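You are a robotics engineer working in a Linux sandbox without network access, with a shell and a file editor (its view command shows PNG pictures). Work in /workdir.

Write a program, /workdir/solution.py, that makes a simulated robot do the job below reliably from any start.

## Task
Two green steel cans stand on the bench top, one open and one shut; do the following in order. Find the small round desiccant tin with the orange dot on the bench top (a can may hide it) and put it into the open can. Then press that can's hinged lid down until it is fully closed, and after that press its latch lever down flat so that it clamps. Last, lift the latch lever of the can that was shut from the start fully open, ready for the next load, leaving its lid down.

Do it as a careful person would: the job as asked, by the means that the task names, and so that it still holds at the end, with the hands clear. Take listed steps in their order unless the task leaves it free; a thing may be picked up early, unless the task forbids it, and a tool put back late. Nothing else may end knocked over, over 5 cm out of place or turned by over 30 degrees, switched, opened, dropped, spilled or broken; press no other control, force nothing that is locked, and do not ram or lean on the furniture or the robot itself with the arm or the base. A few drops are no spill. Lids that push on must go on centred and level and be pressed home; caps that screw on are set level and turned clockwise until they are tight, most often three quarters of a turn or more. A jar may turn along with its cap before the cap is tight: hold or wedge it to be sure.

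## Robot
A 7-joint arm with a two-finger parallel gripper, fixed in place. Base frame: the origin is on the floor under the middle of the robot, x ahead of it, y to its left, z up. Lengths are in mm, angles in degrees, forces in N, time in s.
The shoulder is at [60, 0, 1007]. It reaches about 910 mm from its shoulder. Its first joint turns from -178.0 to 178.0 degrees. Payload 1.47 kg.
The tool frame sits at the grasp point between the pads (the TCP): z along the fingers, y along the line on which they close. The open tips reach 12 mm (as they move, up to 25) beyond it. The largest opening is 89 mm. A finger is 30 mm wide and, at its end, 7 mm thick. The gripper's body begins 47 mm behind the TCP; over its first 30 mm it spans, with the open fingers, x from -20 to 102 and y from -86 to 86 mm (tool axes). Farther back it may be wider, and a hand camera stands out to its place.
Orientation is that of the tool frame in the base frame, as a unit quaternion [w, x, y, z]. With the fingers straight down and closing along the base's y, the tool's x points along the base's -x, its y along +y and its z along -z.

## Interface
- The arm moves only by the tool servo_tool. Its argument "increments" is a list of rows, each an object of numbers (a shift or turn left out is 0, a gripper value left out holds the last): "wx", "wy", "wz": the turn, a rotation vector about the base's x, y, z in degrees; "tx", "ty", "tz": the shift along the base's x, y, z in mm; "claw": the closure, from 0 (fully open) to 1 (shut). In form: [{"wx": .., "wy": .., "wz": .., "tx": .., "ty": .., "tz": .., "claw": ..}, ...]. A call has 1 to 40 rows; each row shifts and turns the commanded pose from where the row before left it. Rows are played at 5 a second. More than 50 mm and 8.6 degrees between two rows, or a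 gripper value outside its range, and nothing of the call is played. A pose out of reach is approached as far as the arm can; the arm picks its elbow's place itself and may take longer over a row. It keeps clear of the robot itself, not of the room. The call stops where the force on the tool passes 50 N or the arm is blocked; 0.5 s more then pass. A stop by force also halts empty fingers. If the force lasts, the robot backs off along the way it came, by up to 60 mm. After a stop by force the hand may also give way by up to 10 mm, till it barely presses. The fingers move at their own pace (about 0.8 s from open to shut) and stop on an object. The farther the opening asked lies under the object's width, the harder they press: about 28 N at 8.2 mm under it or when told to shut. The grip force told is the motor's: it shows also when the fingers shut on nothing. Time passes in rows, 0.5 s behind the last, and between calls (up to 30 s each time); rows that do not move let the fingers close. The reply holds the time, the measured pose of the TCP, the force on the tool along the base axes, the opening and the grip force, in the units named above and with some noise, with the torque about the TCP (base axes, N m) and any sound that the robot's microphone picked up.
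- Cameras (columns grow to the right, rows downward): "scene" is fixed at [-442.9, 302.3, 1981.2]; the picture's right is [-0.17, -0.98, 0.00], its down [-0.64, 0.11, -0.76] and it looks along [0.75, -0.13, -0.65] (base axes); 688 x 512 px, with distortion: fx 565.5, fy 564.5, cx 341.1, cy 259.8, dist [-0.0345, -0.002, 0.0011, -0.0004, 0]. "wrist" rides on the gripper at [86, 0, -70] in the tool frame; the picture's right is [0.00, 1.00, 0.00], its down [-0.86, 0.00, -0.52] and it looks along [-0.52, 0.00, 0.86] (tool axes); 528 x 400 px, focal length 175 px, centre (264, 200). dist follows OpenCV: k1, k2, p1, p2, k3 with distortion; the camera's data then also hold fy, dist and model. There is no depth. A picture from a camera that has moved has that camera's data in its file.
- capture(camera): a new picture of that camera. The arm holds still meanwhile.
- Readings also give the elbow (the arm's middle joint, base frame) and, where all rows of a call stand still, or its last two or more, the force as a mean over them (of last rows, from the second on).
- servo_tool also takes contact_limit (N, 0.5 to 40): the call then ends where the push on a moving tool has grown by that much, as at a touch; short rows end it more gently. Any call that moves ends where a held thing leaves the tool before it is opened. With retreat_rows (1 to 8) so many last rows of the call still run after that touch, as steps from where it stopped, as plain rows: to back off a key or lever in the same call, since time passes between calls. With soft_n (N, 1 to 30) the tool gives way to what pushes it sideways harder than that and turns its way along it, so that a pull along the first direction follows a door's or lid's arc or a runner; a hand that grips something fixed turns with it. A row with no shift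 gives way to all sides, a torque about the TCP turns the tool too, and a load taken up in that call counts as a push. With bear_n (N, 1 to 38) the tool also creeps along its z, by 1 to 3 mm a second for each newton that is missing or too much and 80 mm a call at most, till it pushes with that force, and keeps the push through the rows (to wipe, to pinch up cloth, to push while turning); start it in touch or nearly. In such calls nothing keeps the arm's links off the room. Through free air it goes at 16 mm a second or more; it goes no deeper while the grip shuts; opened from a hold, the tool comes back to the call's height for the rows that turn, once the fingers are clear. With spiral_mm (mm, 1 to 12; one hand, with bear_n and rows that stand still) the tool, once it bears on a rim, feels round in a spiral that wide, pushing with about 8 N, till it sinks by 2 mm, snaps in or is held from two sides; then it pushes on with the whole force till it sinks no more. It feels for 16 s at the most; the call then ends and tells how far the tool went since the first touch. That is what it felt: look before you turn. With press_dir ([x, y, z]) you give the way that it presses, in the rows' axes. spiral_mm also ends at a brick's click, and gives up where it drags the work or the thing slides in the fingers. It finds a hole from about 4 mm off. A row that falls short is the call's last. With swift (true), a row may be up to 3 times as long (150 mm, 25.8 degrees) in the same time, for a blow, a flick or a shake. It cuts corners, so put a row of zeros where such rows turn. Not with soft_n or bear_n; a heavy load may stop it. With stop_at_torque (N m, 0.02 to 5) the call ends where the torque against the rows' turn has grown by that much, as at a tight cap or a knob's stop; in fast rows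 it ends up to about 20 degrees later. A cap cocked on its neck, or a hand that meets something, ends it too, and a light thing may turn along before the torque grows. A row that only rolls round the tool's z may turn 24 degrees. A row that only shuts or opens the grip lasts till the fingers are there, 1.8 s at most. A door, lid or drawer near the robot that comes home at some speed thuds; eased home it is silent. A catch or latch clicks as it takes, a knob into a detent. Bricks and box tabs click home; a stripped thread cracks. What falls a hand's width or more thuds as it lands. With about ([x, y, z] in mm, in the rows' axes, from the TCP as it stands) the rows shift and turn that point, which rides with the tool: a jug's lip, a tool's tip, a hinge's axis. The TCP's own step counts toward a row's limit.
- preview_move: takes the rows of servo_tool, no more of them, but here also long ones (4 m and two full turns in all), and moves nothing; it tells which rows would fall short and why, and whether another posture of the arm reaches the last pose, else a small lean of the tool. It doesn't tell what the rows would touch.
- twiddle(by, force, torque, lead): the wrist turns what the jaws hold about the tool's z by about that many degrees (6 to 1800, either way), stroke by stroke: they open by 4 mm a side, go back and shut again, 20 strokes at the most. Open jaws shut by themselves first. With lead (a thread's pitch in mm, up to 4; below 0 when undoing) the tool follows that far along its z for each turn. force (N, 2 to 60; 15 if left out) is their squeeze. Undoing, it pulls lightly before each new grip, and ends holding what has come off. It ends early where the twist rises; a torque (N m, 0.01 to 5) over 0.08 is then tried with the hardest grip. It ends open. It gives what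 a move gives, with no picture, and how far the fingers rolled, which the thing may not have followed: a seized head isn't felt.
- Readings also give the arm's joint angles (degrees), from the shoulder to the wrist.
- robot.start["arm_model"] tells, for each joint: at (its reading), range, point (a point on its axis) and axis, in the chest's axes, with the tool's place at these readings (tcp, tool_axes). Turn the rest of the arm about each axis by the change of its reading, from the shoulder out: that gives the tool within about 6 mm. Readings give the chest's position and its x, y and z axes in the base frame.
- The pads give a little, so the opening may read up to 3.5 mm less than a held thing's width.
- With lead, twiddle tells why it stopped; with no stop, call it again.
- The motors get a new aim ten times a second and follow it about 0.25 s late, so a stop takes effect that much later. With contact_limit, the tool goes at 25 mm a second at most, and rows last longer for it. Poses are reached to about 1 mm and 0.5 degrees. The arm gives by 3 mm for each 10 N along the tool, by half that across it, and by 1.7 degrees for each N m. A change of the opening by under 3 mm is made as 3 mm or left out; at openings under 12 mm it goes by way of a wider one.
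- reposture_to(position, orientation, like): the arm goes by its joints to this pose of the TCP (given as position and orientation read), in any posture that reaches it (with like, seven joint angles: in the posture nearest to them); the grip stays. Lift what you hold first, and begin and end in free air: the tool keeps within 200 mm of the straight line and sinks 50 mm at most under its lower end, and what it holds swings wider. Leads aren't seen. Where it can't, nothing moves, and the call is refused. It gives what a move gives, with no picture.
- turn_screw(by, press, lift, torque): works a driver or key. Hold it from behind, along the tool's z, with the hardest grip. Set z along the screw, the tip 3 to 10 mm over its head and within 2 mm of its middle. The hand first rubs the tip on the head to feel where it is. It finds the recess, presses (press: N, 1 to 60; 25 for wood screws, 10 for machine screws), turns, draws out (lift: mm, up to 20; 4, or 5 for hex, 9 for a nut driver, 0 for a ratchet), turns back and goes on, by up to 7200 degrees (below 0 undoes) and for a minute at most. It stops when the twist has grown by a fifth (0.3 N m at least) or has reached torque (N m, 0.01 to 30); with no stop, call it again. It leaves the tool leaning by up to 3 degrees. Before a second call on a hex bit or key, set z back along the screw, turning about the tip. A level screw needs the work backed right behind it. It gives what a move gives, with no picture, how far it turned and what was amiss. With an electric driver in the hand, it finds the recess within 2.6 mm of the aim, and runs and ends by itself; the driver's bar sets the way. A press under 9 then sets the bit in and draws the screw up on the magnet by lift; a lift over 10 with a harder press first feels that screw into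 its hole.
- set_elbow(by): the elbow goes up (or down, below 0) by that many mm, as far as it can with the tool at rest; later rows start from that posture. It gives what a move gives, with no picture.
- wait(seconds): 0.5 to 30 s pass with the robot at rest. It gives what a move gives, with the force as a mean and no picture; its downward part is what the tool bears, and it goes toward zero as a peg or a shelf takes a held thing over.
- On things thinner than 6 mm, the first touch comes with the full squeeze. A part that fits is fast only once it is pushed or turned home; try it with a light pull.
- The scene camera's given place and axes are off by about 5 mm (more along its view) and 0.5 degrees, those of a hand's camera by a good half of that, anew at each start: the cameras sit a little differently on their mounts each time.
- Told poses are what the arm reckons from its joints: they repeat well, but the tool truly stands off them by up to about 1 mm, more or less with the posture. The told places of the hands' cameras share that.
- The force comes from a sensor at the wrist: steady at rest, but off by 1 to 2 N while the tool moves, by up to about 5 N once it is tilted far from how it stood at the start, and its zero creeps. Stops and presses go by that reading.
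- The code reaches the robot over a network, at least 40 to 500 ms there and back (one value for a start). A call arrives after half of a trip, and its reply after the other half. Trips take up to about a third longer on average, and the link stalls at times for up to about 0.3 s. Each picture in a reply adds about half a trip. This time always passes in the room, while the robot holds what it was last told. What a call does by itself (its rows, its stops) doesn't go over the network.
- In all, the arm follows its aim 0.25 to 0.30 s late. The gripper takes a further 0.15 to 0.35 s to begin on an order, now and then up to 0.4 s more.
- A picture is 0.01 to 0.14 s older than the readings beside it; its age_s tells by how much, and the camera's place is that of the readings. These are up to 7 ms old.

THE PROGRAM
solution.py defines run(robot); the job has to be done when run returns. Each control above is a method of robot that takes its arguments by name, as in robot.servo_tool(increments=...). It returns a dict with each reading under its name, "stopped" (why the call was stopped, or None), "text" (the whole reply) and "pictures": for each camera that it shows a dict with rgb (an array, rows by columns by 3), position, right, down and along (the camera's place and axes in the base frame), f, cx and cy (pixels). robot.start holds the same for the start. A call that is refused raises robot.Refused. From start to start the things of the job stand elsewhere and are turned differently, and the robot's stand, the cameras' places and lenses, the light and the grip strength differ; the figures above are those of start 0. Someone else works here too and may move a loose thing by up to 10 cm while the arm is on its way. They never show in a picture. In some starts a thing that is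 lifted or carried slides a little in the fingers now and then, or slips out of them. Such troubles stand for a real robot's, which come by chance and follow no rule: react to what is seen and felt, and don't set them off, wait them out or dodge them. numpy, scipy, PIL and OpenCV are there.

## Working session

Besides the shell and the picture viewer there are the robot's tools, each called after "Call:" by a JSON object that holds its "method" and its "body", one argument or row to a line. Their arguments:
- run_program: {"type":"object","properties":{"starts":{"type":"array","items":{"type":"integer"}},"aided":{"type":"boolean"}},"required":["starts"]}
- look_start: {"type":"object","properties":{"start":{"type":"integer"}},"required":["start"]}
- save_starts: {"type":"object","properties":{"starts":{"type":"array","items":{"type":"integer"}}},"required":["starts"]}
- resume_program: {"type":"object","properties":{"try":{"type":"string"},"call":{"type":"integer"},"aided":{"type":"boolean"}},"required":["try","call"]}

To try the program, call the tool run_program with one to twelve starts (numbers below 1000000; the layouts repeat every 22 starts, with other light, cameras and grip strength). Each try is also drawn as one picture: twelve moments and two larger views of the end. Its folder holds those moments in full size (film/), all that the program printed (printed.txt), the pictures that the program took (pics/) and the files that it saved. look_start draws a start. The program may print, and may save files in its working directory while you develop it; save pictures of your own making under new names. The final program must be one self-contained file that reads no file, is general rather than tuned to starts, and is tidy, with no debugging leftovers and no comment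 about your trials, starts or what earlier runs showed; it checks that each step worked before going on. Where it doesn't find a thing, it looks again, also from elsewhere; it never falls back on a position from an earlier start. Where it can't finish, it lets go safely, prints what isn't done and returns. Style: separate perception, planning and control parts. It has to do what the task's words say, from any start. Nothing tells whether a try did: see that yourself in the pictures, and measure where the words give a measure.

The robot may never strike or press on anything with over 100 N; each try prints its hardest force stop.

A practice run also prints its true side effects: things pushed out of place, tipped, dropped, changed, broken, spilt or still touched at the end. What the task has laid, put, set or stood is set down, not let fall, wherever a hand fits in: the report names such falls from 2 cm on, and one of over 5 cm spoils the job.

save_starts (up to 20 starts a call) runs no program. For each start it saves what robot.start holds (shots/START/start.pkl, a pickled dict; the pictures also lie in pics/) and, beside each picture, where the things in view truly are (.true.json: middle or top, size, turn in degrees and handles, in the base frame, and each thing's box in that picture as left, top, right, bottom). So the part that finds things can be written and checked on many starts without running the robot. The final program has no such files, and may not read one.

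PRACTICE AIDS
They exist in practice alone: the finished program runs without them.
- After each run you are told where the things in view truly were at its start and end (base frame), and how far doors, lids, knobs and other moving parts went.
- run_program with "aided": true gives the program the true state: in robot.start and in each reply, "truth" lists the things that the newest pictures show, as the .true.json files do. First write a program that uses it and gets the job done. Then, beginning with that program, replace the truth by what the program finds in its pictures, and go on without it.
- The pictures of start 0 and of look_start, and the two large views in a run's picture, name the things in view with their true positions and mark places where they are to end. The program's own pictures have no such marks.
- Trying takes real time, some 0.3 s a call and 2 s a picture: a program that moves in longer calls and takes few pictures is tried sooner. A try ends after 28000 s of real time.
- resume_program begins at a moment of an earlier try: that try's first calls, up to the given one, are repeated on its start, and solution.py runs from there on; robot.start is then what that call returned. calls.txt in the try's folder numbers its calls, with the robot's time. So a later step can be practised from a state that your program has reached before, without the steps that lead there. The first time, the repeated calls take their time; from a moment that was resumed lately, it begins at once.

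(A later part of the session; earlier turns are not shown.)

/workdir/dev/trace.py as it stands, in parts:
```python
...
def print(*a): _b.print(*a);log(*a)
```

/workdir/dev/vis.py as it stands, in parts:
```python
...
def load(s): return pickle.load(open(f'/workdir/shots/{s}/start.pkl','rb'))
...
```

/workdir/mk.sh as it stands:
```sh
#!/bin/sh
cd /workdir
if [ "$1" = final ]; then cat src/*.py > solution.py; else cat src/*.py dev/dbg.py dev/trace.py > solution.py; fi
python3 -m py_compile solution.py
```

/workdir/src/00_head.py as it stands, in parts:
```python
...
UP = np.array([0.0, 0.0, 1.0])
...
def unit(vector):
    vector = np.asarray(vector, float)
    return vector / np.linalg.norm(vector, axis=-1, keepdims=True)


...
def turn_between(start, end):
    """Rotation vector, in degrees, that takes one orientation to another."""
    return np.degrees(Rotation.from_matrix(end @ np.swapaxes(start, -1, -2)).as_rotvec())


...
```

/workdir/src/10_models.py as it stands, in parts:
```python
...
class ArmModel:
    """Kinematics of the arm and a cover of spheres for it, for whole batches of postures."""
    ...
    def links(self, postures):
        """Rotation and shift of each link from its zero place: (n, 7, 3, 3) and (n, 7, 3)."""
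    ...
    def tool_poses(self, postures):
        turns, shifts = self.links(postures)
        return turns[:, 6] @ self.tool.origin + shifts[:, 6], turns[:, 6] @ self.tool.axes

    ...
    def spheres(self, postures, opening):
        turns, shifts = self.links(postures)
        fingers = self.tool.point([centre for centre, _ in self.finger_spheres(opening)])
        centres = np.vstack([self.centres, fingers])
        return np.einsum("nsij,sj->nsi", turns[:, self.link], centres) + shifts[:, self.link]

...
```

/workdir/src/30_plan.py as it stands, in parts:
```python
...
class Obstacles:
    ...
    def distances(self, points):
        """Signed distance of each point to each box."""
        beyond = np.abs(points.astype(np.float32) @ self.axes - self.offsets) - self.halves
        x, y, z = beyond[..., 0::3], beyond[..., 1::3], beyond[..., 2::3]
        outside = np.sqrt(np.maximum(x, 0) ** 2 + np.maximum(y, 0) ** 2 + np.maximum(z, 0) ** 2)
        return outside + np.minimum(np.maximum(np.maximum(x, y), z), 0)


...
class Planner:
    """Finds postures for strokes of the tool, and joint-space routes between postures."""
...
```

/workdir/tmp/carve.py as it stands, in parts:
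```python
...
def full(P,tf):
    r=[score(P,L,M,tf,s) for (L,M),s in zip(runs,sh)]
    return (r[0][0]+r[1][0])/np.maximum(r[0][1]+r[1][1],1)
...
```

```bash
cd /workdir && ./mk.sh && cat > tmp/s2.py <<'EOF'
exec(open('/workdir/dev/lib.py').read())
import json
st=vis.load(0);m=ArmModel(st);pl=Planner(m);print(m.low,m.high)
D=json.load(open('runs/015_start0/rep.json'))
def parts(q):
    c=m.spheres(np.array([q],float),89).astype(np.float32);d=(pl.stand.distances(c)-m.radii[:,None])[0][m.link>0].min(0)
    a,b=pl.pairs;own=(np.linalg.norm(c[:,a]-c[:,b],axis=2)-m.radii[a]-m.radii[b]).min();return d.round().astype(int).tolist(),round(float(own))
def elbow(q):
    T,S=m.links(q);return (T[0,2]@m.points[3]+S[0,2])
I=lambda v:np.array(v).round().astype(int).tolist()
good=[d for d in D if d['a'] and np.abs(np.array(d['a'])-d['g']).max()<6]
print(len(D),len(good),sum(d['a'] is None for d in D))
for d in D:
    if d in good: continue
    print(I(d['g']),I(elbow(d['g'])),parts(d['g']),'->',d['a'] and (I(d['a']),I(elbow(d['a'])),parts(d['a'])) or d['t'][:80])
EOF
python3 tmp/s2.py | head -70
```

```text
[-175. -116. -175.   -3. -175.  -95. -175.] [175. 118. 175. 181. 175. 178. 175.]
260 208 6
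[41, -29, -59, 61, 53, 100, -142] [1, -112, 1276] ([213, 66, 172], 114) -> ([-26, -2, -43, 58, 102, 128, -147], [69, -44, 1301], ([213, 120, 117], 83))
[27, -1, -85, 70, 66, 37, -9] [83, -47, 1300] ([213, 69, 158], 145) -> it found no way there; nothing moved
[42, -55, -1, 123, -71, 21, -125] [-95, -139, 1220] ([213, 66, 77], 123) -> it found no way there; nothing moved
[54, -69, -28, 92, -35, 56, -54] [-71, -221, 1157] ([213, 68, 278], 146) -> ([16, -48, -35, 93, 23, 53, -89], [-113, -82, 1235], ([213, 46, 167], 137))
[47, -61, -21, 98, 30, 39, -78] [-85, -184, 1191] ([213, 66, 198], 141) -> ([31, -55, -23, 96, 52, 48, -90], [-111, -128, 1214], ([213, 62, 186], 136))
[68, -59, -20, 80, 64, 34, -90] [-7, -214, 1202] ([213, 76, 211], 136) -> ([49, -51, -28, 79, 87, 50, -94], [-51, -168, 1226], ([213, 67, 212], 135))
[41, -71, -28, 132, 52, 91, 38] [-121, -191, 1146] ([213, 66, 179], 130) -> ([34, -67, -27, 131, 56, 97, 34], [-136, -160, 1164], ([213, 64, 179], 131))
[6, -66, -35, 132, 110, 102, 3] [-186, -56, 1164] ([213, 29, 150], 142) -> ([-7, -59, -33, 133, 119, 113, 8], [-170, -1, 1196], ([213, 16, 150], 137))
[0, -79, -31, 135, 29, 27, 23] [-220, -27, 1105] ([213, 17, 213], 135) -> ([-50, -53, -25, 129, 81, 69, -6], [-87, 143, 1223], ([213, -52, 107], 144))
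[59, -91, -23, 129, 45, 40, 39] [-76, -261, 1050] ([211, 70, 200], 129) -> ([0, -58, -33, 125, 94, 96, 22], [-165, -31, 1200], ([213, 23, 174], 135))
[50, -77, -42, 115, 65, 82, 3] [-92, -233, 1113] ([213, 67, 222], 142) -> ([0, -34, -46, 114, 106, 134, -1], [-74, -38, 1270], ([213, 41, 154], 88))
[38, -78, -48, 126, 110, 84, 6] [-138, -201, 1102] ([213, 66, 273], 141) -> it found no way there; nothing moved
[9, -50, -48, 106, 53, 127, -49] [-134, -72, 1222] ([213, 36, 192], 119) -> ([-7, -38, -47, 104, 60, 140, -58], [-94, -21, 1261], ([213, 37, 136], 82))
[24, -72, -28, 111, 16, 34, -68] [-171, -129, 1144] ([213, 57, 214], 144) -> ([7, -63, -29, 109, 44, 42, -86], [-174, -56, 1183], ([213, 31, 184], 138))
[59, -69, -25, 123, 5, -34, -10] [-53, -232, 1154] ([213, 70, 212], 134) -> ([27, -50, -38, 118, -36, -44, 59], [-102, -117, 1228], ([213, 59, 207], 120))
[36, -53, -43, 71, 10, 117, 51] [-90, -155, 1212] ([213, 65, 258], 117) -> ([19, -39, -55, 69, 28, 123, 35], [-77, -93, 1255], ([213, 50, 171], 118))
[33, -60, -64, 82, 13, 131, -41] [-119, -170, 1174] ([213, 63, 292], 111) -> ([22, -29, -87, 79, 27, 142, -72], [-50, -100, 1265], ([213, 54, 185], 67))
[15, -31, -89, 75, 55, 120, -17] [-71, -90, 1259] ([213, 49, 187], 125) -> ([23, -17, -114, 74, 70, 132, -23], [-18, -86, 1281], ([213, 59, 176], 99))
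[19, -28, -79, 90, 39, 151, -70] [-45, -90, 1271] ([213, 52, 176], 42) -> ([16, -20, -83, 88, 39, 156, -78], [-17, -77, 1284], ([213, 56, 164], 24))
[18, -26, -77, 98, 43, 140, -65] [-37, -85, 1275] ([213, 52, 170], 75) -> ([13, -16, -79, 96, 45, 147, -73], [-1, -67, 1291], ([213, 59, 158], 52))
[35, -55, -84, 84, 54, 113, -34] [-104, -179, 1180] ([213, 64, 291], 145) -> ([35, -45, -94, 83, 64, 121, -38], [-81, -162, 1213], ([213, 64, 257], 130))
[26, -86, -41, 102, 0, 91, 48] [-185, -159, 1066] ([213, 59, 331], 125) -> ([-4, 15, -121, 91, 81, 159, -18], [107, -48, 1297], ([213, 97, 114], 28))
[6, -1, -105, 114, 106, 92, -47] [46, -52, 1300] ([213, 85, 145], 147) -> ([12, -1, -111, 114, 106, 92, -46], [49, -52, 1300], ([213, 80, 144], 147))
[13, -40, -79, 105, 102, 61, 4] [-106, -90, 1237] ([213, 43, 202], 142) -> ([6, -12, -92, 107, 122, 84, 12], [2, -59, 1293], ([213, 67, 159], 139))
[2, -42, -82, 99, 84, 74, 28] [-130, -57, 1229] ([213, 33, 196], 133) -> ([7, -13, -110, 100, 109, 100, 31], [-18, -60, 1288], ([213, 65, 161], 132))
[26, -55, -60, 117, 118, 111, 19] [-122, -140, 1197] ([213, 58, 259], 135) -> ([15, -41, -60, 118, 132, 123, 27], [-96, -88, 1245], ([213, 45, 195], 121))
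[9, -54, -53, 121, 88, 109, 40] [-150, -74, 1205] ([213, 34, 225], 127) -> ([-6, -41, -51, 121, 99, 125, 41], [-109, -22, 1251], ([213, 34, 171], 111))
[31, -75, -57, 120, 71, 101, 20] [-153, -181, 1110] ([213, 62, 258], 136) -> ([5, -35, -65, 119, 100, 142, 17], [-84, -59, 1261], ([213, 41, 171], 73))
[15, -39, -102, 90, 71, 116, 9] [-114, -100, 1227] ([213, 45, 217], 131) -> it found no way there; nothing moved
[9, -57, -69, 96, 11, 119, 80] [-165, -85, 1183] ([213, 35, 246], 108) -> ([5, -49, -73, 96, 15, 121, 72], [-145, -69, 1212], ([213, 32, 215], 106))
[14, -53, -53, 85, -12, 101, 70] [-140, -94, 1207] ([213, 43, 220], 114) -> ([-8, -30, -60, 86, 13, 101, 49], [-71, -26, 1273], ([213, 48, 123], 125))
[27, -54, -58, 88, 24, 109, 56] [-118, -140, 1200] ([213, 59, 257], 121) -> ([16, -39, -65, 86, 37, 117, 44], [-89, -93, 1247], ([213, 47, 195], 119))
[30, -58, -53, 96, 2, 143, 24] [-122, -152, 1187] ([213, 61, 274], 72) -> ([18, -46, -56, 96, 2, 144, 5], [-107, -98, 1234], ([213, 48, 209], 67))
[42, -66, -43, 86, 21, 94, 80] [-104, -196, 1160] ([213, 66, 311], 110) -> ([10, -31, -64, 81, 63, 122, 55], [-62, -68, 1270], ([213, 46, 159], 109))
[24, -58, -48, 82, -4, 121, -9] [-133, -129, 1193] ([213, 56, 254], 121) -> ([2, -36, -58, 81, 14, 123, -34], [-88, -49, 1261], ([213, 39, 142], 124))
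[39, -56, -49, 88, -14, 142, -9] [-87, -172, 1201] ([213, 66, 276], 71) -> ([31, -48, -52, 89, -12, 140, -21], [-87, -135, 1228], ([213, 62, 234], 80))
[31, -78, -33, 129, 39, 109, -69] [-165, -166, 1110] ([213, 62, 151], 136) -> ([-5, -55, -32, 124, 50, 136, -94], [-157, -7, 1210], ([213, 20, 151], 75))
[37, -103, -12, 122, -22, 84, -39] [-172, -186, 990] ([160, 66, 169], 147) -> it found no way there; nothing moved
[26, -79, -29, 95, -52, 93, -89] [-179, -147, 1107] ([213, 59, 281], 136) -> ([-16, -49, -45, 99, -2, 72, -122], [-141, 17, 1226], ([213, 26, 124], 124))
[32, -85, -20, 119, 28, 53, -48] [-175, -168, 1080] ([213, 63, 144], 147) -> ([-21, -58, -32, 114, 77, 95, -75], [-162, 54, 1198], ([213, 10, 127], 142))
[20, -63, -36, 103, 14, 100, 22] [-157, -112, 1177] ([213, 51, 238], 135) -> ([4, -53, -38, 102, 25, 106, 10], [-146, -48, 1216], ([213, 29, 165], 140))
[12, -64, -75, 100, 32, 109, 85] [-181, -101, 1149] ([213, 39, 280], 108) -> ([8, -32, -95, 97, 50, 129, 64], [-92, -75, 1252], ([213, 44, 186], 94))
[13, -47, -88, 95, 75, 106, 45] [-134, -98, 1210] ([213, 42, 228], 126) -> ([13, -40, -94, 95, 81, 112, 44], [-114, -93, 1230], ([213, 43, 211], 124))
[32, -60, -77, 100, 91, 113, 41] [-121, -176, 1165] ([213, 63, 301], 125) -> ([30, -47, -85, 101, 103, 125, 42], [-97, -151, 1209], ([213, 62, 254], 111))
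[42, -51, -75, 76, 45, 123, -1] [-69, -184, 1202] ([213, 66, 278], 114) -> ([40, -42, -84, 75, 54, 130, -7], [-55, -164, 1227], ([213, 66, 247], 100))
[62, -58, -44, 67, 54, 114, -15] [-14, -220, 1194] ([213, 72, 196], 137) -> ([45, -36, -71, 64, 89, 137, -22], [-20, -148, 1253], ([213, 66, 196], 87))
[10, -51, -13, 73, 24, 83, -21] [-130, -46, 1232] ([213, 37, 85], 147) -> ([-22, -43, -22, 70, 57, 98, -36], [-100, 43, 1254], ([213, 19, 19], 147))
[0, -52, -33, 80, 60, 87, -35] [-144, -28, 1222] ([213, 25, 125], 147) -> ([-22, -40, -40, 79, 83, 105, -40], [-99, 28, 1257], ([213, 30, 67], 147))
[4, -49, 0, 124, -48, -10, 58] [-125, -12, 1240] ([213, 30, 86], 120) -> ([4, -49, 1, 125, -41, -10, 51], [-126, -11, 1239], ([213, 30, 87], 123))
[19, -57, -13, 103, 9, 23, 54] [-142, -82, 1210] ([213, 51, 105], 122) -> ([-6, -52, -10, 99, 51, 33, 28], [-139, 13, 1228], ([213, 22, 58], 133))
[65, -79, -10, 71, -15, 83, 45] [-49, -256, 1112] ([213, 74, 289], 126) -> ([37, -67, -38, 71, 28, 86, 22], [-123, -179, 1159], ([213, 66, 289], 135))
[19, -75, -53, 126, 88, 68, 72] [-186, -128, 1115] ([213, 50, 315], 114) -> it found no way there; nothing moved
```

```bash
cd /workdir && cat > tmp/s3.py <<'EOF'
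exec(open('/workdir/dev/lib.py').read())
import json
st=vis.load(0);m=ArmModel(st);pl=Planner(m)
D=json.load(open('runs/015_start0/rep.json'))
good=[d for d in D if d['a'] and np.abs(np.array(d['a'])-d['g']).max()<6]
bad=[d for d in D if d not in good]
def elbow(q):
    T,S=m.links(q);return (T[0,2]@m.points[3]+S[0,2])
im=np.full((800,1600,3),255,np.uint8)
def P(e,k): return (int(400+e[0]*1.2),int(400-e[1]*1.2)) if k==0 else (int(1200+e[0]*1.2),int(700-(e[2]-950)*1.6))
for k in (0,1):
    for d in good: cv2.circle(im,P(elbow(d['g']),k),4,(0,160,0),-1)
    for d in bad:
        cv2.circle(im,P(elbow(d['g']),k),4,(0,0,255),-1)
        if d['a']: cv2.line(im,P(elbow(d['g']),k),P(elbow(d['a']),k),(200,150,150),1)
    cv2.drawMarker(im,P([60,0,1007],k),(0,0,0))
cv2.imwrite('tmp/a.png',im)
EOF
python3 tmp/s3.py; ls runs/015_start0/film
```

```text
00_0s.png
01_24s.png
02_49s.png
03_85s.png
04_108s.png
05_138s.png
06_174s.png
07_221s.png
08_274s.png
09_383s.png
10_473s.png
11_559s.png
```

View /workdir/tmp/a.png

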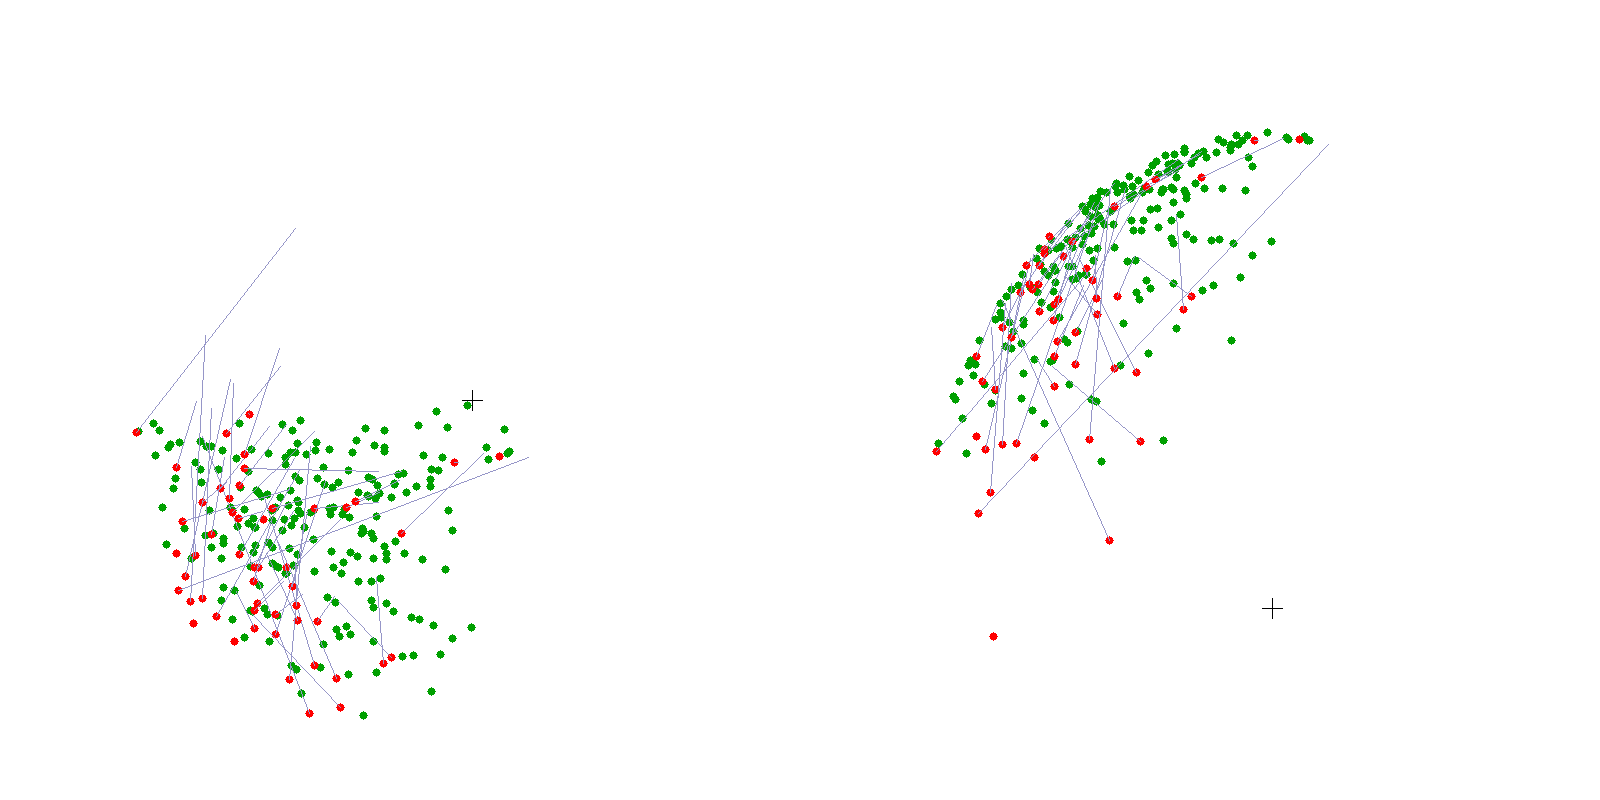

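```bash
cd /workdir && cat > tmp/s3.py <<'EOF'
exec(open('/workdir/dev/lib.py').read())
import json
st=vis.load(0);m=ArmModel(st);pl=Planner(m)
D=json.load(open('runs/015_start0/rep.json'))
y=np.array([not(d['a'] and np.abs(np.array(d['a'])-d['g']).max()<6) for d in D])
def elbow(q):
    T,S=m.links(q);return (T[0,2]@m.points[3]+S[0,2])
F={}
G=np.array([d['g'] for d in D]);Q=np.array([d['q'] for d in D])
for k in range(7): F['g%d'%k]=G[:,k];F['d%d'%k]=G[:,k]-Q[:,k];F['a%d'%k]=abs(G[:,k]-Q[:,k]);F['q%d'%k]=Q[:,k]
E=np.array([elbow(g) for g in G]);E0=np.array([elbow(g) for g in Q])
P,A=m.tool_poses(G);P0,A0=m.tool_poses(Q)
for k in range(3): F['e%d'%k]=E[:,k];F['de%d'%k]=(E-E0)[:,k];F['p%d'%k]=P[:,k];F['dp%d'%k]=(P-P0)[:,k]
F['de']=np.linalg.norm(E-E0,axis=1);F['dp']=np.linalg.norm(P-P0,axis=1);F['dq']=np.abs(G-Q).max(1)
C=m.spheres(G,89)[:,:m.arm_spheres];C0=m.spheres(Q,89)[:,:m.arm_spheres]
for k in range(3):
    F['min%d'%k]=C[:,:,k].min(1);F['max%d'%k]=C[:,:,k].max(1)
    F['dmin%d'%k]=C[:,:,k].min(1)-C0[:,:,k].min(1)
F['tiltz']=A[:,2,2];F['rot']=np.linalg.norm(turn_between(A0,A),axis=1)
from scipy.stats import rankdata
def auc(v): r=rankdata(v);return (r[y].mean()-(y.sum()+1)/2)/(~y).sum()
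for k,a in sorted(((k,auc(v)) for k,v in F.items()),key=lambda t:-abs(t[1]-.5))[:10]: print(k,round(a,3))
dq=np.array([np.abs(np.array(d['a'])-d['g']).max() if d['a'] else 99 for d in D]);print(np.histogram(dq,[0,.5,1,2,3,4,6,10,20,100])[0])
print(set(l for d in D if d['a'] for l in d['t'].split('\n') if l.split(':')[0] not in ('time','position','orientation','ft_force','torque','opening','grasp_force','joint angles','elbow','chest position','chest axes','mean force',"joints allow a turn about the tool's z of")))
im=np.full((800,1600,3),255,np.uint8)
for k,(a,b) in enumerate((('e0','de0'),('e2','de2'))):
    u=(F[a]-F[a].min())/np.ptp(F[a]);v=(F[b]-F[b].min())/np.ptp(F[b]);print(a,F[a].min(),F[a].max(),b,F[b].min(),F[b].max())
    for i in range(len(y)): cv2.circle(im,(int(20+k*800+u[i]*760),int(780-v[i]*760)),4,(0,0,255) if y[i] else (0,160,0),-1)
cv2.imwrite('tmp/a.png',im)
EOF
python3 tmp/s3.py
```

```text
de2 0.162
d1 0.186
max2 0.211
min1 0.224
a1 0.751
e2 0.251
de 0.714
p1 0.287
de1 0.292
g2 0.293
[44 52 53 25 17 17  8 11 32]
{'heard: thud'}
e0 -219.7786347770791 90.83673054086434 de0 -154.8554167990998 140.81131339420074
e2 989.8237098561506 1304.6353429019996 de2 -167.99244511262714 107.83666332665189
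```

```bash
cd /workdir && cat >> tmp/s3.py <<'EOF'
o=np.argsort(F['de2'])
for i in o[:70]:
    d=D[i];ea=elbow(d['a']) if d['a'] else np.zeros(3)*np.nan
    print(int(y[i]),'de2 %.0f got %.0f  dtool %.0f  dq2 %.0f dq %.0f'%(F['de2'][i],ea[2]-E0[i,2],F['dp2'][i],F['d1'][i],dq[i]),end=' | ' if list(o).index(i)%2==0 else '\n')
print([ (round(F['de2'][i]),round(dq[i])) for i in o[70:] if y[i]])
EOF
python3 tmp/s3.py | tail -37
```

```text
e2 989.8237098561506 1304.6353429019996 de2 -167.99244511262714 107.83666332665189
1 de2 -168 got nan  dtool 42  dq2 -44 dq 99 | 1 de2 -147 got nan  dtool 45  dq2 -29 dq 99
1 de2 -144 got 87  dtool -50  dq2 -30 dq 101 | 1 de2 -141 got 10  dtool -35  dq2 -34 dq 41
1 de2 -136 got -18  dtool -95  dq2 -30 dq 53 | 1 de2 -114 got -12  dtool 16  dq2 -33 dq 31
1 de2 -112 got -34  dtool 18  dq2 -30 dq 58 | 1 de2 -105 got -58  dtool -22  dq2 -25 dq 43
1 de2 -104 got 46  dtool 24  dq2 -21 dq 58 | 0 de2 -96 got -95  dtool -308  dq2 -17 dq 2
1 de2 -87 got -48  dtool 49  dq2 -21 dq 28 | 0 de2 -86 got -84  dtool -34  dq2 -20 dq 2
0 de2 -81 got -76  dtool -75  dq2 -18 dq 3 | 1 de2 -78 got 32  dtool 180  dq2 -17 dq 41
1 de2 -78 got -30  dtool 139  dq2 -30 dq 14 | 1 de2 -77 got -54  dtool 139  dq2 -22 dq 22
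1 de2 -77 got -48  dtool -289  dq2 -21 dq 8 | 1 de2 -76 got -17  dtool 115  dq2 -25 dq 35
1 de2 -76 got 15  dtool 35  dq2 -21 dq 31 | 1 de2 -73 got -26  dtool 63  dq2 -24 dq 15
1 de2 -73 got -40  dtool 109  dq2 -20 dq 11 | 1 de2 -68 got -44  dtool 2  dq2 -21 dq 23
1 de2 -67 got 6  dtool 29  dq2 -16 dq 69 | 1 de2 -67 got -49  dtool 55  dq2 -22 dq 42
1 de2 -67 got -44  dtool 68  dq2 -36 dq 33 | 1 de2 -66 got -27  dtool -173  dq2 -24 dq 16
1 de2 -66 got 35  dtool 83  dq2 -14 dq 36 | 1 de2 -65 got nan  dtool -56  dq2 -11 dq 99
1 de2 -64 got -5  dtool 4  dq2 -30 dq 29 | 1 de2 -63 got -7  dtool 127  dq2 -40 dq 28
0 de2 -62 got -60  dtool -131  dq2 -15 dq 1 | 0 de2 -62 got -61  dtool -59  dq2 -32 dq 2
0 de2 -61 got -63  dtool -104  dq2 -16 dq 1 | 1 de2 -60 got -14  dtool -131  dq2 -19 dq 19
0 de2 -60 got -59  dtool -2  dq2 -16 dq 2 | 0 de2 -59 got -52  dtool -49  dq2 -14 dq 3
0 de2 -57 got -48  dtool -113  dq2 -15 dq 5 | 0 de2 -56 got -55  dtool -2  dq2 -16 dq 2
0 de2 -54 got -53  dtool -166  dq2 -20 dq 1 | 0 de2 -54 got -55  dtool 71  dq2 -13 dq 0
0 de2 -52 got -52  dtool -37  dq2 -17 dq 3 | 0 de2 -52 got -51  dtool 5  dq2 -12 dq 1
0 de2 -51 got -49  dtool -78  dq2 -12 dq 2 | 0 de2 -50 got -51  dtool -149  dq2 -13 dq 0
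1 de2 -49 got nan  dtool -5  dq2 -16 dq 99 | 1 de2 -48 got -4  dtool -118  dq2 -12 dq 13
0 de2 -48 got -47  dtool 181  dq2 -10 dq 1 | 0 de2 -48 got -47  dtool 141  dq2 -10 dq 1
0 de2 -47 got -45  dtool -143  dq2 -13 dq 2 | 1 de2 -46 got nan  dtool 6  dq2 -11 dq 99
0 de2 -46 got -47  dtool -103  dq2 -12 dq 0 | 0 de2 -46 got -45  dtool 2  dq2 -17 dq 2
0 de2 -44 got -43  dtool -19  dq2 -20 dq 1 | 1 de2 -42 got 26  dtool 87  dq2 -14 dq 24
1 de2 -42 got -22  dtool 137  dq2 -14 dq 7 | 0 de2 -41 got -42  dtool -30  dq2 -11 dq 1
1 de2 -40 got 6  dtool -70  dq2 -13 dq 16 | 0 de2 -39 got -32  dtool -41  dq2 -9 dq 4
0 de2 -39 got -40  dtool -46  dq2 -15 dq 0 | 0 de2 -39 got -38  dtool 61  dq2 -9 dq 0
0 de2 -38 got -38  dtool -24  dq2 -8 dq 1 | 0 de2 -37 got -44  dtool -116  dq2 -8 dq 4
0 de2 -37 got -32  dtool 135  dq2 -8 dq 3 | 0 de2 -37 got -38  dtool -54  dq2 -9 dq 0
0 de2 -37 got -27  dtool -182  dq2 -8 dq 4 | 0 de2 -36 got -34  dtool 134  dq2 -16 dq 2
1 de2 -35 got 7  dtool -63  dq2 -10 dq 18 | 0 de2 -35 got -35  dtool 86  dq2 -11 dq 1
1 de2 -34 got -12  dtool 110  dq2 -20 dq 25 | 0 de2 -33 got -32  dtool 38  dq2 -9 dq 1
[(-33, 23), (-29, 7), (-27, 52), (-24, 9), (-22, 50), (-19, 8), (-14, 68), (-9, 10), (-5, 12), (-5, 25), (-2, 99), (0, 52), (8, 7), (12, 16), (15, 13), (20, 6)]
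```

```bash
cd /workdir && cat >> tmp/s3.py <<'EOF'
print('-----')
I=lambda v:np.array(v).round().astype(int).tolist()
for i in o:
    if y[i] and F['de2'][i]>-50: d=D[i];print(i,I(d['q']),I(G[i]-Q[i]),'err',d['a'] and I(np.array(d['a'])-G[i]),'de',I(E[i]-E0[i]),'dp',I(P[i]-P0[i]))
sel=F['de2']>-45;y0=y.copy();y=y0[sel]
for k,a in sorted(((k,auc(v[sel])) for k,v in F.items()),key=lambda t:-abs(t[1]-.5))[:6]: print(k,round(a,3))
EOF
python3 tmp/s3.py | sed -n '/-----/,$p'
```

```text
-----
20 [52, -38, -4, 100, -40, 47, -98] [-11, -16, 3, 22, -31, -26, -28] err None de [-72, -25, -49] dp [-60, -19, -5]
199 [46, -48, -75, 87, 123, 118, 32] [-14, -12, -2, 14, -32, -5, 9] err [-2, 13, -8, 0, 12, 12, 1] de [-74, 10, -48] dp [17, 7, -118]
143 [10, -29, -69, 97, 55, 148, 26] [5, -11, -33, -7, 16, -32, -17] err None de [-61, -30, -46] dp [-60, -269, 6]
160 [11, -44, -60, 90, -12, 107, -13] [13, -14, 12, -8, 8, 14, 3] err [-22, 22, -10, -1, 18, 2, -24] de [-20, -48, -42] dp [-4, 98, 87]
197 [8, -32, -95, 97, 50, 129, 64] [5, -14, 6, -2, 26, -22, -19] err [0, 7, -5, 0, 6, 6, -1] de [-42, -24, -42] dp [-8, -89, 137]
140 [15, -41, -60, 118, 132, 123, 27] [-6, -13, 7, 2, -44, -14, 13] err [-15, 13, 2, 1, 11, 16, 1] de [-54, 14, -40] dp [34, 122, -70]
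104 [16, -44, -37, 72, -12, 89, 42] [20, -10, -6, -2, 21, 28, 9] err [-17, 15, -12, -2, 18, 6, -16] de [7, -77, -35] dp [-32, 114, -63]
117 [10, -11, -101, 70, 28, 119, -32] [6, -20, 12, 5, 27, 1, 14] err [8, 14, -25, -2, 15, 12, -6] de [-76, -29, -34] dp [52, 62, 110]
210 [-22, -43, -22, 70, 57, 98, -36] [22, -9, -11, 10, 3, -11, 1] err [-22, 12, -7, -1, 23, 18, -5] de [-44, -71, -33] dp [-46, -86, 16]
48 [39, -64, -30, 116, 69, 98, 65] [2, -7, 2, 16, -17, -7, -27] err [-7, 4, 0, -1, 4, 6, -4] de [-7, -17, -29] dp [33, 55, -127]
68 [50, -73, -22, 126, 54, 40, 30] [-1, -4, -20, -11, 11, 42, -27] err [-49, 42, -4, -1, 41, 52, -4] de [3, -16, -27] dp [-85, -134, -6]
202 [32, -43, -85, 68, 80, 115, 15] [10, -8, 10, 7, -35, 8, -17] err [-2, 9, -9, -1, 8, 6, -5] de [9, -37, -24] dp [73, 66, -142]
179 [16, -76, -14, 125, -47, 85, -82] [11, -4, -15, -30, -5, 8, -7] err [-42, 30, -17, 4, 50, -21, -33] de [19, -62, -22] dp [-107, -187, 33]
122 [8, -17, -79, 74, 81, 152, -64] [11, -11, 1, 16, -42, -1, -6] err [-2, 7, -4, -1, 0, 4, -8] de [-35, -28, -19] dp [-18, -27, -157]
1 [30, -22, -52, 45, 37, 140, -159] [12, -6, -7, 16, 16, -40, 17] err [-68, 27, 16, -2, 49, 27, -5] de [-8, -35, -14] dp [122, -36, 101]
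123 [16, -20, -83, 88, 39, 156, -78] [1, -6, 6, 9, 4, -15, 13] err [-5, 10, -2, -2, 2, 7, -8] de [-20, -7, -9] dp [60, 7, -17]
164 [22, -57, -25, 95, 9, 120, -15] [17, 2, -25, -7, -23, 23, 6] err [-9, 8, -2, 1, 2, -2, -12] de [49, -68, -5] dp [-32, -159, -110]
148 [5, -49, -73, 96, 15, 121, 72] [9, -5, 20, -10, -27, -20, -2] err [-23, 23, -7, 0, 25, 0, -22] de [5, -25, -5] dp [52, -86, 80]
8 [34, -9, -43, 60, 52, 82, 24] [-7, 8, -42, 10, 14, -45, -33] err None de [11, -12, -2] dp [-66, -516, 7]
59 [21, -80, -21, 113, 40, 33, 26] [-21, 1, -11, 21, -11, -6, -3] err [-50, 27, 7, -6, 52, 41, -29] de [-25, 92, 0] dp [101, -91, -172]
227 [5, -51, -3, 118, 14, 12, 45] [-2, 2, 3, 5, -62, -22, 13] err [0, 0, 1, 1, 7, 0, -7] de [9, 8, 8] dp [0, 114, -16]
191 [2, -68, -21, 123, 41, 99, -22] [18, 4, -15, -20, -27, 1, 45] err [-16, 10, -2, -1, 12, 5, -13] de [34, -82, 12] dp [28, -174, 5]
50 [46, -70, -27, 135, 74, 90, 2] [-40, 4, -8, -3, 36, 11, 1] err [-13, 7, 2, 1, 9, 12, 4] de [-84, 149, 15] dp [-13, -181, 123]
135 [19, -17, -116, 100, 79, 108, -42] [-13, 16, 12, 14, 27, -16, -5] err [6, 1, -6, 0, 0, 0, 0] de [75, 27, 20] dp [35, -72, -1]
max2 0.204
min1 0.228
g2 0.237
p1 0.283
p2 0.297
de2 0.307
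```

```bash
cd /workdir && cat >> tmp/s3.py <<'EOF'
print('=====')
y=dq>10
for lo,hi in((-200,-60),(-60,-40),(-40,-20),(-20,0),(0,200)):
    print(lo,hi,[ '%d/%d'%(y[s].sum(),s.sum()) for a,b in((-120,-70),(-70,-55),(-55,-40),(-40,-20),(-20,50)) for s in [(F['de2']>=lo)&(F['de2']<hi)&(G[:,1]>=a)&(G[:,1]<b)]])
# try other explanations: elbow relative to the shoulder-wrist line
def wrist(q):
    T,S=m.links(q);return (T[0,4]@m.points[5]+S[0,4])
def swivel(q):
    e=elbow(q)-m.shoulder;w=unit(wrist(q)-m.shoulder);p=e-w*(e@w);up=unit(UP-w*w[2]);return np.degrees(np.arctan2(np.cross(up,p)@w,p@up))
sg=np.array([swivel(g) for g in G]);sq=np.array([swivel(g) for g in Q]);sa=np.array([swivel(d['a']) if d['a'] else np.nan for d in D])
print(np.c_[sq,sg,sa][y].round().astype(int).tolist())
print(np.sort(sg[~y]).round().astype(int)[::6],np.sort((sg-sq)[~y]).round().astype(int)[::6])
EOF
python3 tmp/s3.py | sed -n '/=====/,$p'
```

```text
=====
-200 -60 ['10/14', '11/13', '6/7', '0/0', '0/0']
-60 -40 ['0/3', '2/14', '2/5', '1/1', '0/0']
-40 -20 ['2/8', '0/9', '2/20', '1/8', '0/0']
-20 0 ['0/5', '1/12', '1/15', '1/24', '1/7']
0 200 ['1/3', '2/15', '0/28', '0/38', '0/11']
[[67, 60, 3], [16, 2, -9223372036854775808], [10, 6, -9223372036854775808], [10, 122, 76], [16, 114, 98], [66, 132, 107], [80, 75, 60], [132, 97, 47], [87, 131, 66], [101, 103, 37], [37, 95, -9223372036854775808], [33, 68, 48], [66, 111, 94], [56, 94, 58], [91, 103, 73], [64, 86, 41], [17, 44, 21], [44, 68, 53], [113, 121, -20], [1, 49, 15], [15, 51, 15], [30, 66, 47], [47, 64, 45], [45, 90, 39], [38, 43, -9223372036854775808], [63, 84, 46], [46, 81, 58], [58, 84, 65], [63, 108, 49], [65, 96, 58], [102, 87, 74], [81, 100, 61], [176, 162, -9223372036854775808], [122, 132, 71], [90, 135, 78], [90, 96, 77], [42, 76, 38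], [65, 72, 55], [62, 110, 65], [32, 142, 109], [109, 102, 73], [9, 101, 87], [112, 165, 122], [94, 89, -9223372036854775808]]
[-136  -30    0    6   11   18   28   33   35   40   44   46   49   54   56   61   62   65   67   71   74   78   82   86   88   93   97  101  105  109  114  118  121
  128  135  152] [-251  -99  -69  -58  -49  -44  -32  -23  -16  -14  -11   -9   -7   -4   -3   -1    1    3    5    6    7    9   11   13   16   18   22   26   28   32   36   43   50
   59   71  107]/workdir/tmp/s3.py:51: RuntimeWarning: invalid value encountered in cast
  print(np.c_[sq,sg,sa][y].round().astype(int).tolist())
```

```bash
cd /workdir && cat shots/3/pics/*scene.true.json | python3 -c "
import json,sys
for t in json.load(sys.stdin): print(t)" 2>/dev/null | cut -c1-400 || ls shots/3 shots/3/pics; ls shots/3/pics; ls runs/004_start3
```

```text
time_s
things
000_scene.json
000_scene.png
000_scene.true.json
000_wrist.json
000_wrist.png
000_wrist.true.json
pics
```

Call:
{"method": "look_start", "body": {
  "start": 3
}}

```text
time: 0.0
position: [326.0, -20.7, 1229.8]
orientation: [0.0, 0.0, 1.0, 0.0]
ft_force: [0.0, 0.0, 0.0]
torque: [0.0, 0.0, 0.0]
opening: 88.8
grasp_force: 0.1
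joint angles: [86.5, -53.1, -32.5, 96.5, -32.6, 126.9, -135.5]
elbow: [75.9, -208.9, 1218.1]
chest position: [-0.1, 0.0, 1007.0]
chest axes: [[1.0, 0.0, 0.0], [0.0, 1.0, 0.0], [0.0, 0.0, 1.0]]
pictures: runs/016_start3/pics/000_scene.png, runs/016_start3/pics/000_wrist.png
```

View /workdir/runs/016_start3/pics/000_scene.png

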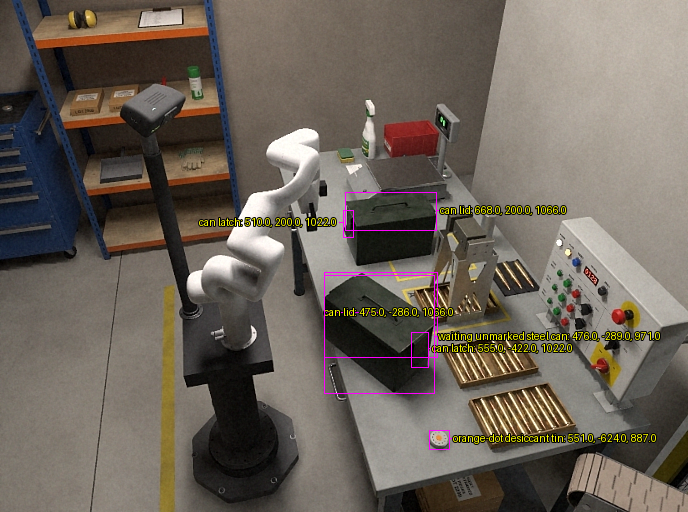

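```bash
cd /workdir && python3 -c "
import json
for s in (3,25):
  for c in ('scene','wrist'):
    for t in json.load(open(f'shots/{s}/pics/000_{c}.true.json'))['things']: print(s,c,t)" | cut -c1-330
```

```text
3 scene {'name': 'orange-dot desiccant tin', 'centre': [551.0, -624.0, 887.0], 'size': [52.0, 52.0, 14.0], 'yaw': -141.0, 'tilt': 0, 'foot_top_z': [880.0, 894.0], 'box': [429, 430, 449, 449]}
3 scene {'name': 'can lid', 'centre': [475.0, -286.0, 1066.0], 'handles': [[476.0, -289.0, 1085.0]], 'moves': 'turns', 'axis': [-0.86, -0.51, 0.0], 'pivot': [397.0, -155.0, 1061.0], 'now': -0.0, 'shut_open': [0.0, 103.0], 'box': [324, 272, 437, 357]}
3 scene {'name': 'can latch', 'centre': [555.0, -422.0, 1022.0], 'handles': [[560.0, -431.0, 989.0]], 'moves': 'turns', 'axis': [-0.86, -0.51, 0.0], 'pivot': [553.0, -418.0, 1064.0], 'now': 0.0, 'shut_open': [0.0, 70.0], 'box': [411, 332, 428, 367]}
3 scene {'name': 'can latch', 'centre': [510.0, 200.0, 1022.0], 'handles': [[501.0, 200.0, 989.0]], 'moves': 'turns', 'axis': [0.0, 1.0, 0.0], 'pivot': [515.0, 200.0, 1064.0], 'now': -0.0, 'shut_open': [0.0, 70.0], 'box': [343, 210, 353, 237]}
3 scene {'name': 'waiting unmarked steel can', 'centre': [476.0, -289.0, 971.0], 'size': [156.0, 305.0, 183.0], 'yaw': -150.0, 'tilt': 0, 'foot_top_z': [880.0, 1063.0], 'box': [324, 275, 434, 393]}
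3 scene {'name': 'can lid', 'centre': [668.0, 200.0, 1066.0], 'handles': [[665.0, 200.0, 1085.0]], 'moves': 'turns', 'axis': [0.0, 1.0, 0.0], 'pivot': [821.0, 200.0, 1061.0], 'now': -0.0, 'shut_open': [0.0, 103.0], 'box': [345, 192, 436, 230]}
3 wrist {'name': 'orange-dot desiccant tin', 'centre': [551.0, -624.0, 887.0], 'size': [52.0, 52.0, 14.0], 'yaw': -141.0, 'tilt': 0, 'foot_top_z': [880.0, 894.0], 'box': [45, 208, 68, 224]}
3 wrist {'name': 'can lid', 'centre': [475.0, -286.0, 1066.0], 'handles': [[476.0, -289.0, 1085.0]], 'moves': 'turns', 'axis': [-0.86, -0.51, 0.0], 'pivot': [397.0, -155.0, 1061.0], 'now': -0.0, 'shut_open': [0.0, 103.0], 'box': [27, 166, 209, 290]}
3 wrist {'name': 'can latch', 'centre': [555.0, -422.0, 1022.0], 'handles': [[560.0, -431.0, 989.0]], 'moves': 'turns', 'axis': [-0.86, -0.51, 0.0], 'pivot': [553.0, -418.0, 1064.0], 'now': 0.0, 'shut_open': [0.0, 70.0], 'box': [55, 262, 83, 278]}
3 wrist {'name': 'can latch', 'centre': [510.0, 200.0, 1022.0], 'handles': [[501.0, 200.0, 989.0]], 'moves': 'turns', 'axis': [0.0, 1.0, 0.0], 'pivot': [515.0, 200.0, 1064.0], 'now': -0.0, 'shut_open': [0.0, 70.0], 'box': [348, 223, 393, 259]}
3 wrist {'name': 'waiting unmarked steel can', 'centre': [476.0, -289.0, 971.0], 'size': [156.0, 305.0, 183.0], 'yaw': -150.0, 'tilt': 0, 'foot_top_z': [880.0, 1063.0], 'box': [137, 140, 227, 239]}
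3 wrist {'name': 'can lid', 'centre': [668.0, 200.0, 1066.0], 'handles': [[665.0, 200.0, 1085.0]], 'moves': 'turns', 'axis': [0.0, 1.0, 0.0], 'pivot': [821.0, 200.0, 1061.0], 'now': -0.0, 'shut_open': [0.0, 103.0], 'box': [312, 253, 418, 332]}
25 scene {'name': 'orange-dot desiccant tin', 'centre': [551.0, -624.0, 887.0], 'size': [52.0, 52.0, 14.0], 'yaw': -141.0, 'tilt': 0, 'foot_top_z': [880.0, 894.0], 'box': [388, 436, 407, 455]}
25 scene {'name': 'can lid', 'centre': [475.0, -286.0, 1066.0], 'handles': [[476.0, -289.0, 1085.0]], 'moves': 'turns', 'axis': [-0.86, -0.51, 0.0], 'pivot': [397.0, -155.0, 1061.0], 'now': -0.0, 'shut_open': [0.0, 103.0], 'box': [329, 274, 423, 359]}
25 scene {'name': 'can latch', 'centre': [555.0, -422.0, 1022.0], 'handles': [[560.0, -431.0, 989.0]], 'moves': 'turns', 'axis': [-0.86, -0.51, 0.0], 'pivot': [553.0, -418.0, 1064.0], 'now': 0.0, 'shut_open': [0.0, 70.0], 'box': [392, 342, 410, 372]}
25 scene {'name': 'can latch', 'centre': [510.0, 200.0, 1022.0], 'handles': [[501.0, 200.0, 989.0]], 'moves': 'turns', 'axis': [0.0, 1.0, 0.0], 'pivot': [515.0, 200.0, 1064.0], 'now': -0.0, 'shut_open': [0.0, 70.0], 'box': [379, 213, 386, 239]}
25 scene {'name': 'waiting unmarked steel can', 'centre': [476.0, -289.0, 971.0], 'size': [156.0, 305.0, 183.0], 'yaw': -150.0, 'tilt': 0, 'foot_top_z': [880.0, 1063.0], 'box': [329, 286, 421, 391]}
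25 scene {'name': 'can lid', 'centre': [668.0, 200.0, 1066.0], 'handles': [[665.0, 200.0, 1085.0]], 'moves': 'turns', 'axis': [0.0, 1.0, 0.0], 'pivot': [821.0, 200.0, 1061.0], 'now': -0.0, 'shut_open': [0.0, 103.0], 'box': [385, 206, 469, 236]}
25 wrist {'name': 'orange-dot desiccant tin', 'centre': [551.0, -624.0, 887.0], 'size': [52.0, 52.0, 14.0], 'yaw': -141.0, 'tilt': 0, 'foot_top_z': [880.0, 894.0], 'box': [50, 209, 73, 225]}
25 wrist {'name': 'can lid', 'centre': [475.0, -286.0, 1066.0], 'handles': [[476.0, -289.0, 1085.0]], 'moves': 'turns', 'axis': [-0.86, -0.51, 0.0], 'pivot': [397.0, -155.0, 1061.0], 'now': -0.0, 'shut_open': [0.0, 103.0], 'box': [34, 168, 211, 289]}
25 wrist {'name': 'can latch', 'centre': [555.0, -422.0, 1022.0], 'handles': [[560.0, -431.0, 989.0]], 'moves': 'turns', 'axis': [-0.86, -0.51, 0.0], 'pivot': [553.0, -418.0, 1064.0], 'now': 0.0, 'shut_open': [0.0, 70.0], 'box': [61, 262, 88, 278]}
25 wrist {'name': 'can latch', 'centre': [510.0, 200.0, 1022.0], 'handles': [[501.0, 200.0, 989.0]], 'moves': 'turns', 'axis': [0.0, 1.0, 0.0], 'pivot': [515.0, 200.0, 1064.0], 'now': -0.0, 'shut_open': [0.0, 70.0], 'box': [349, 222, 393, 257]}
25 wrist {'name': 'waiting unmarked steel can', 'centre': [476.0, -289.0, 971.0], 'size': [156.0, 305.0, 183.0], 'yaw': -150.0, 'tilt': 0, 'foot_top_z': [880.0, 1063.0], 'box': [141, 141, 229, 238]}
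25 wrist {'name': 'can lid', 'centre': [668.0, 200.0, 1066.0], 'handles': [[665.0, 200.0, 1085.0]], 'moves': 'turns', 'axis': [0.0, 1.0, 0.0], 'pivot': [821.0, 200.0, 1061.0], 'now': -0.0, 'shut_open': [0.0, 103.0], 'box': [314, 251, 419, 322]}
```

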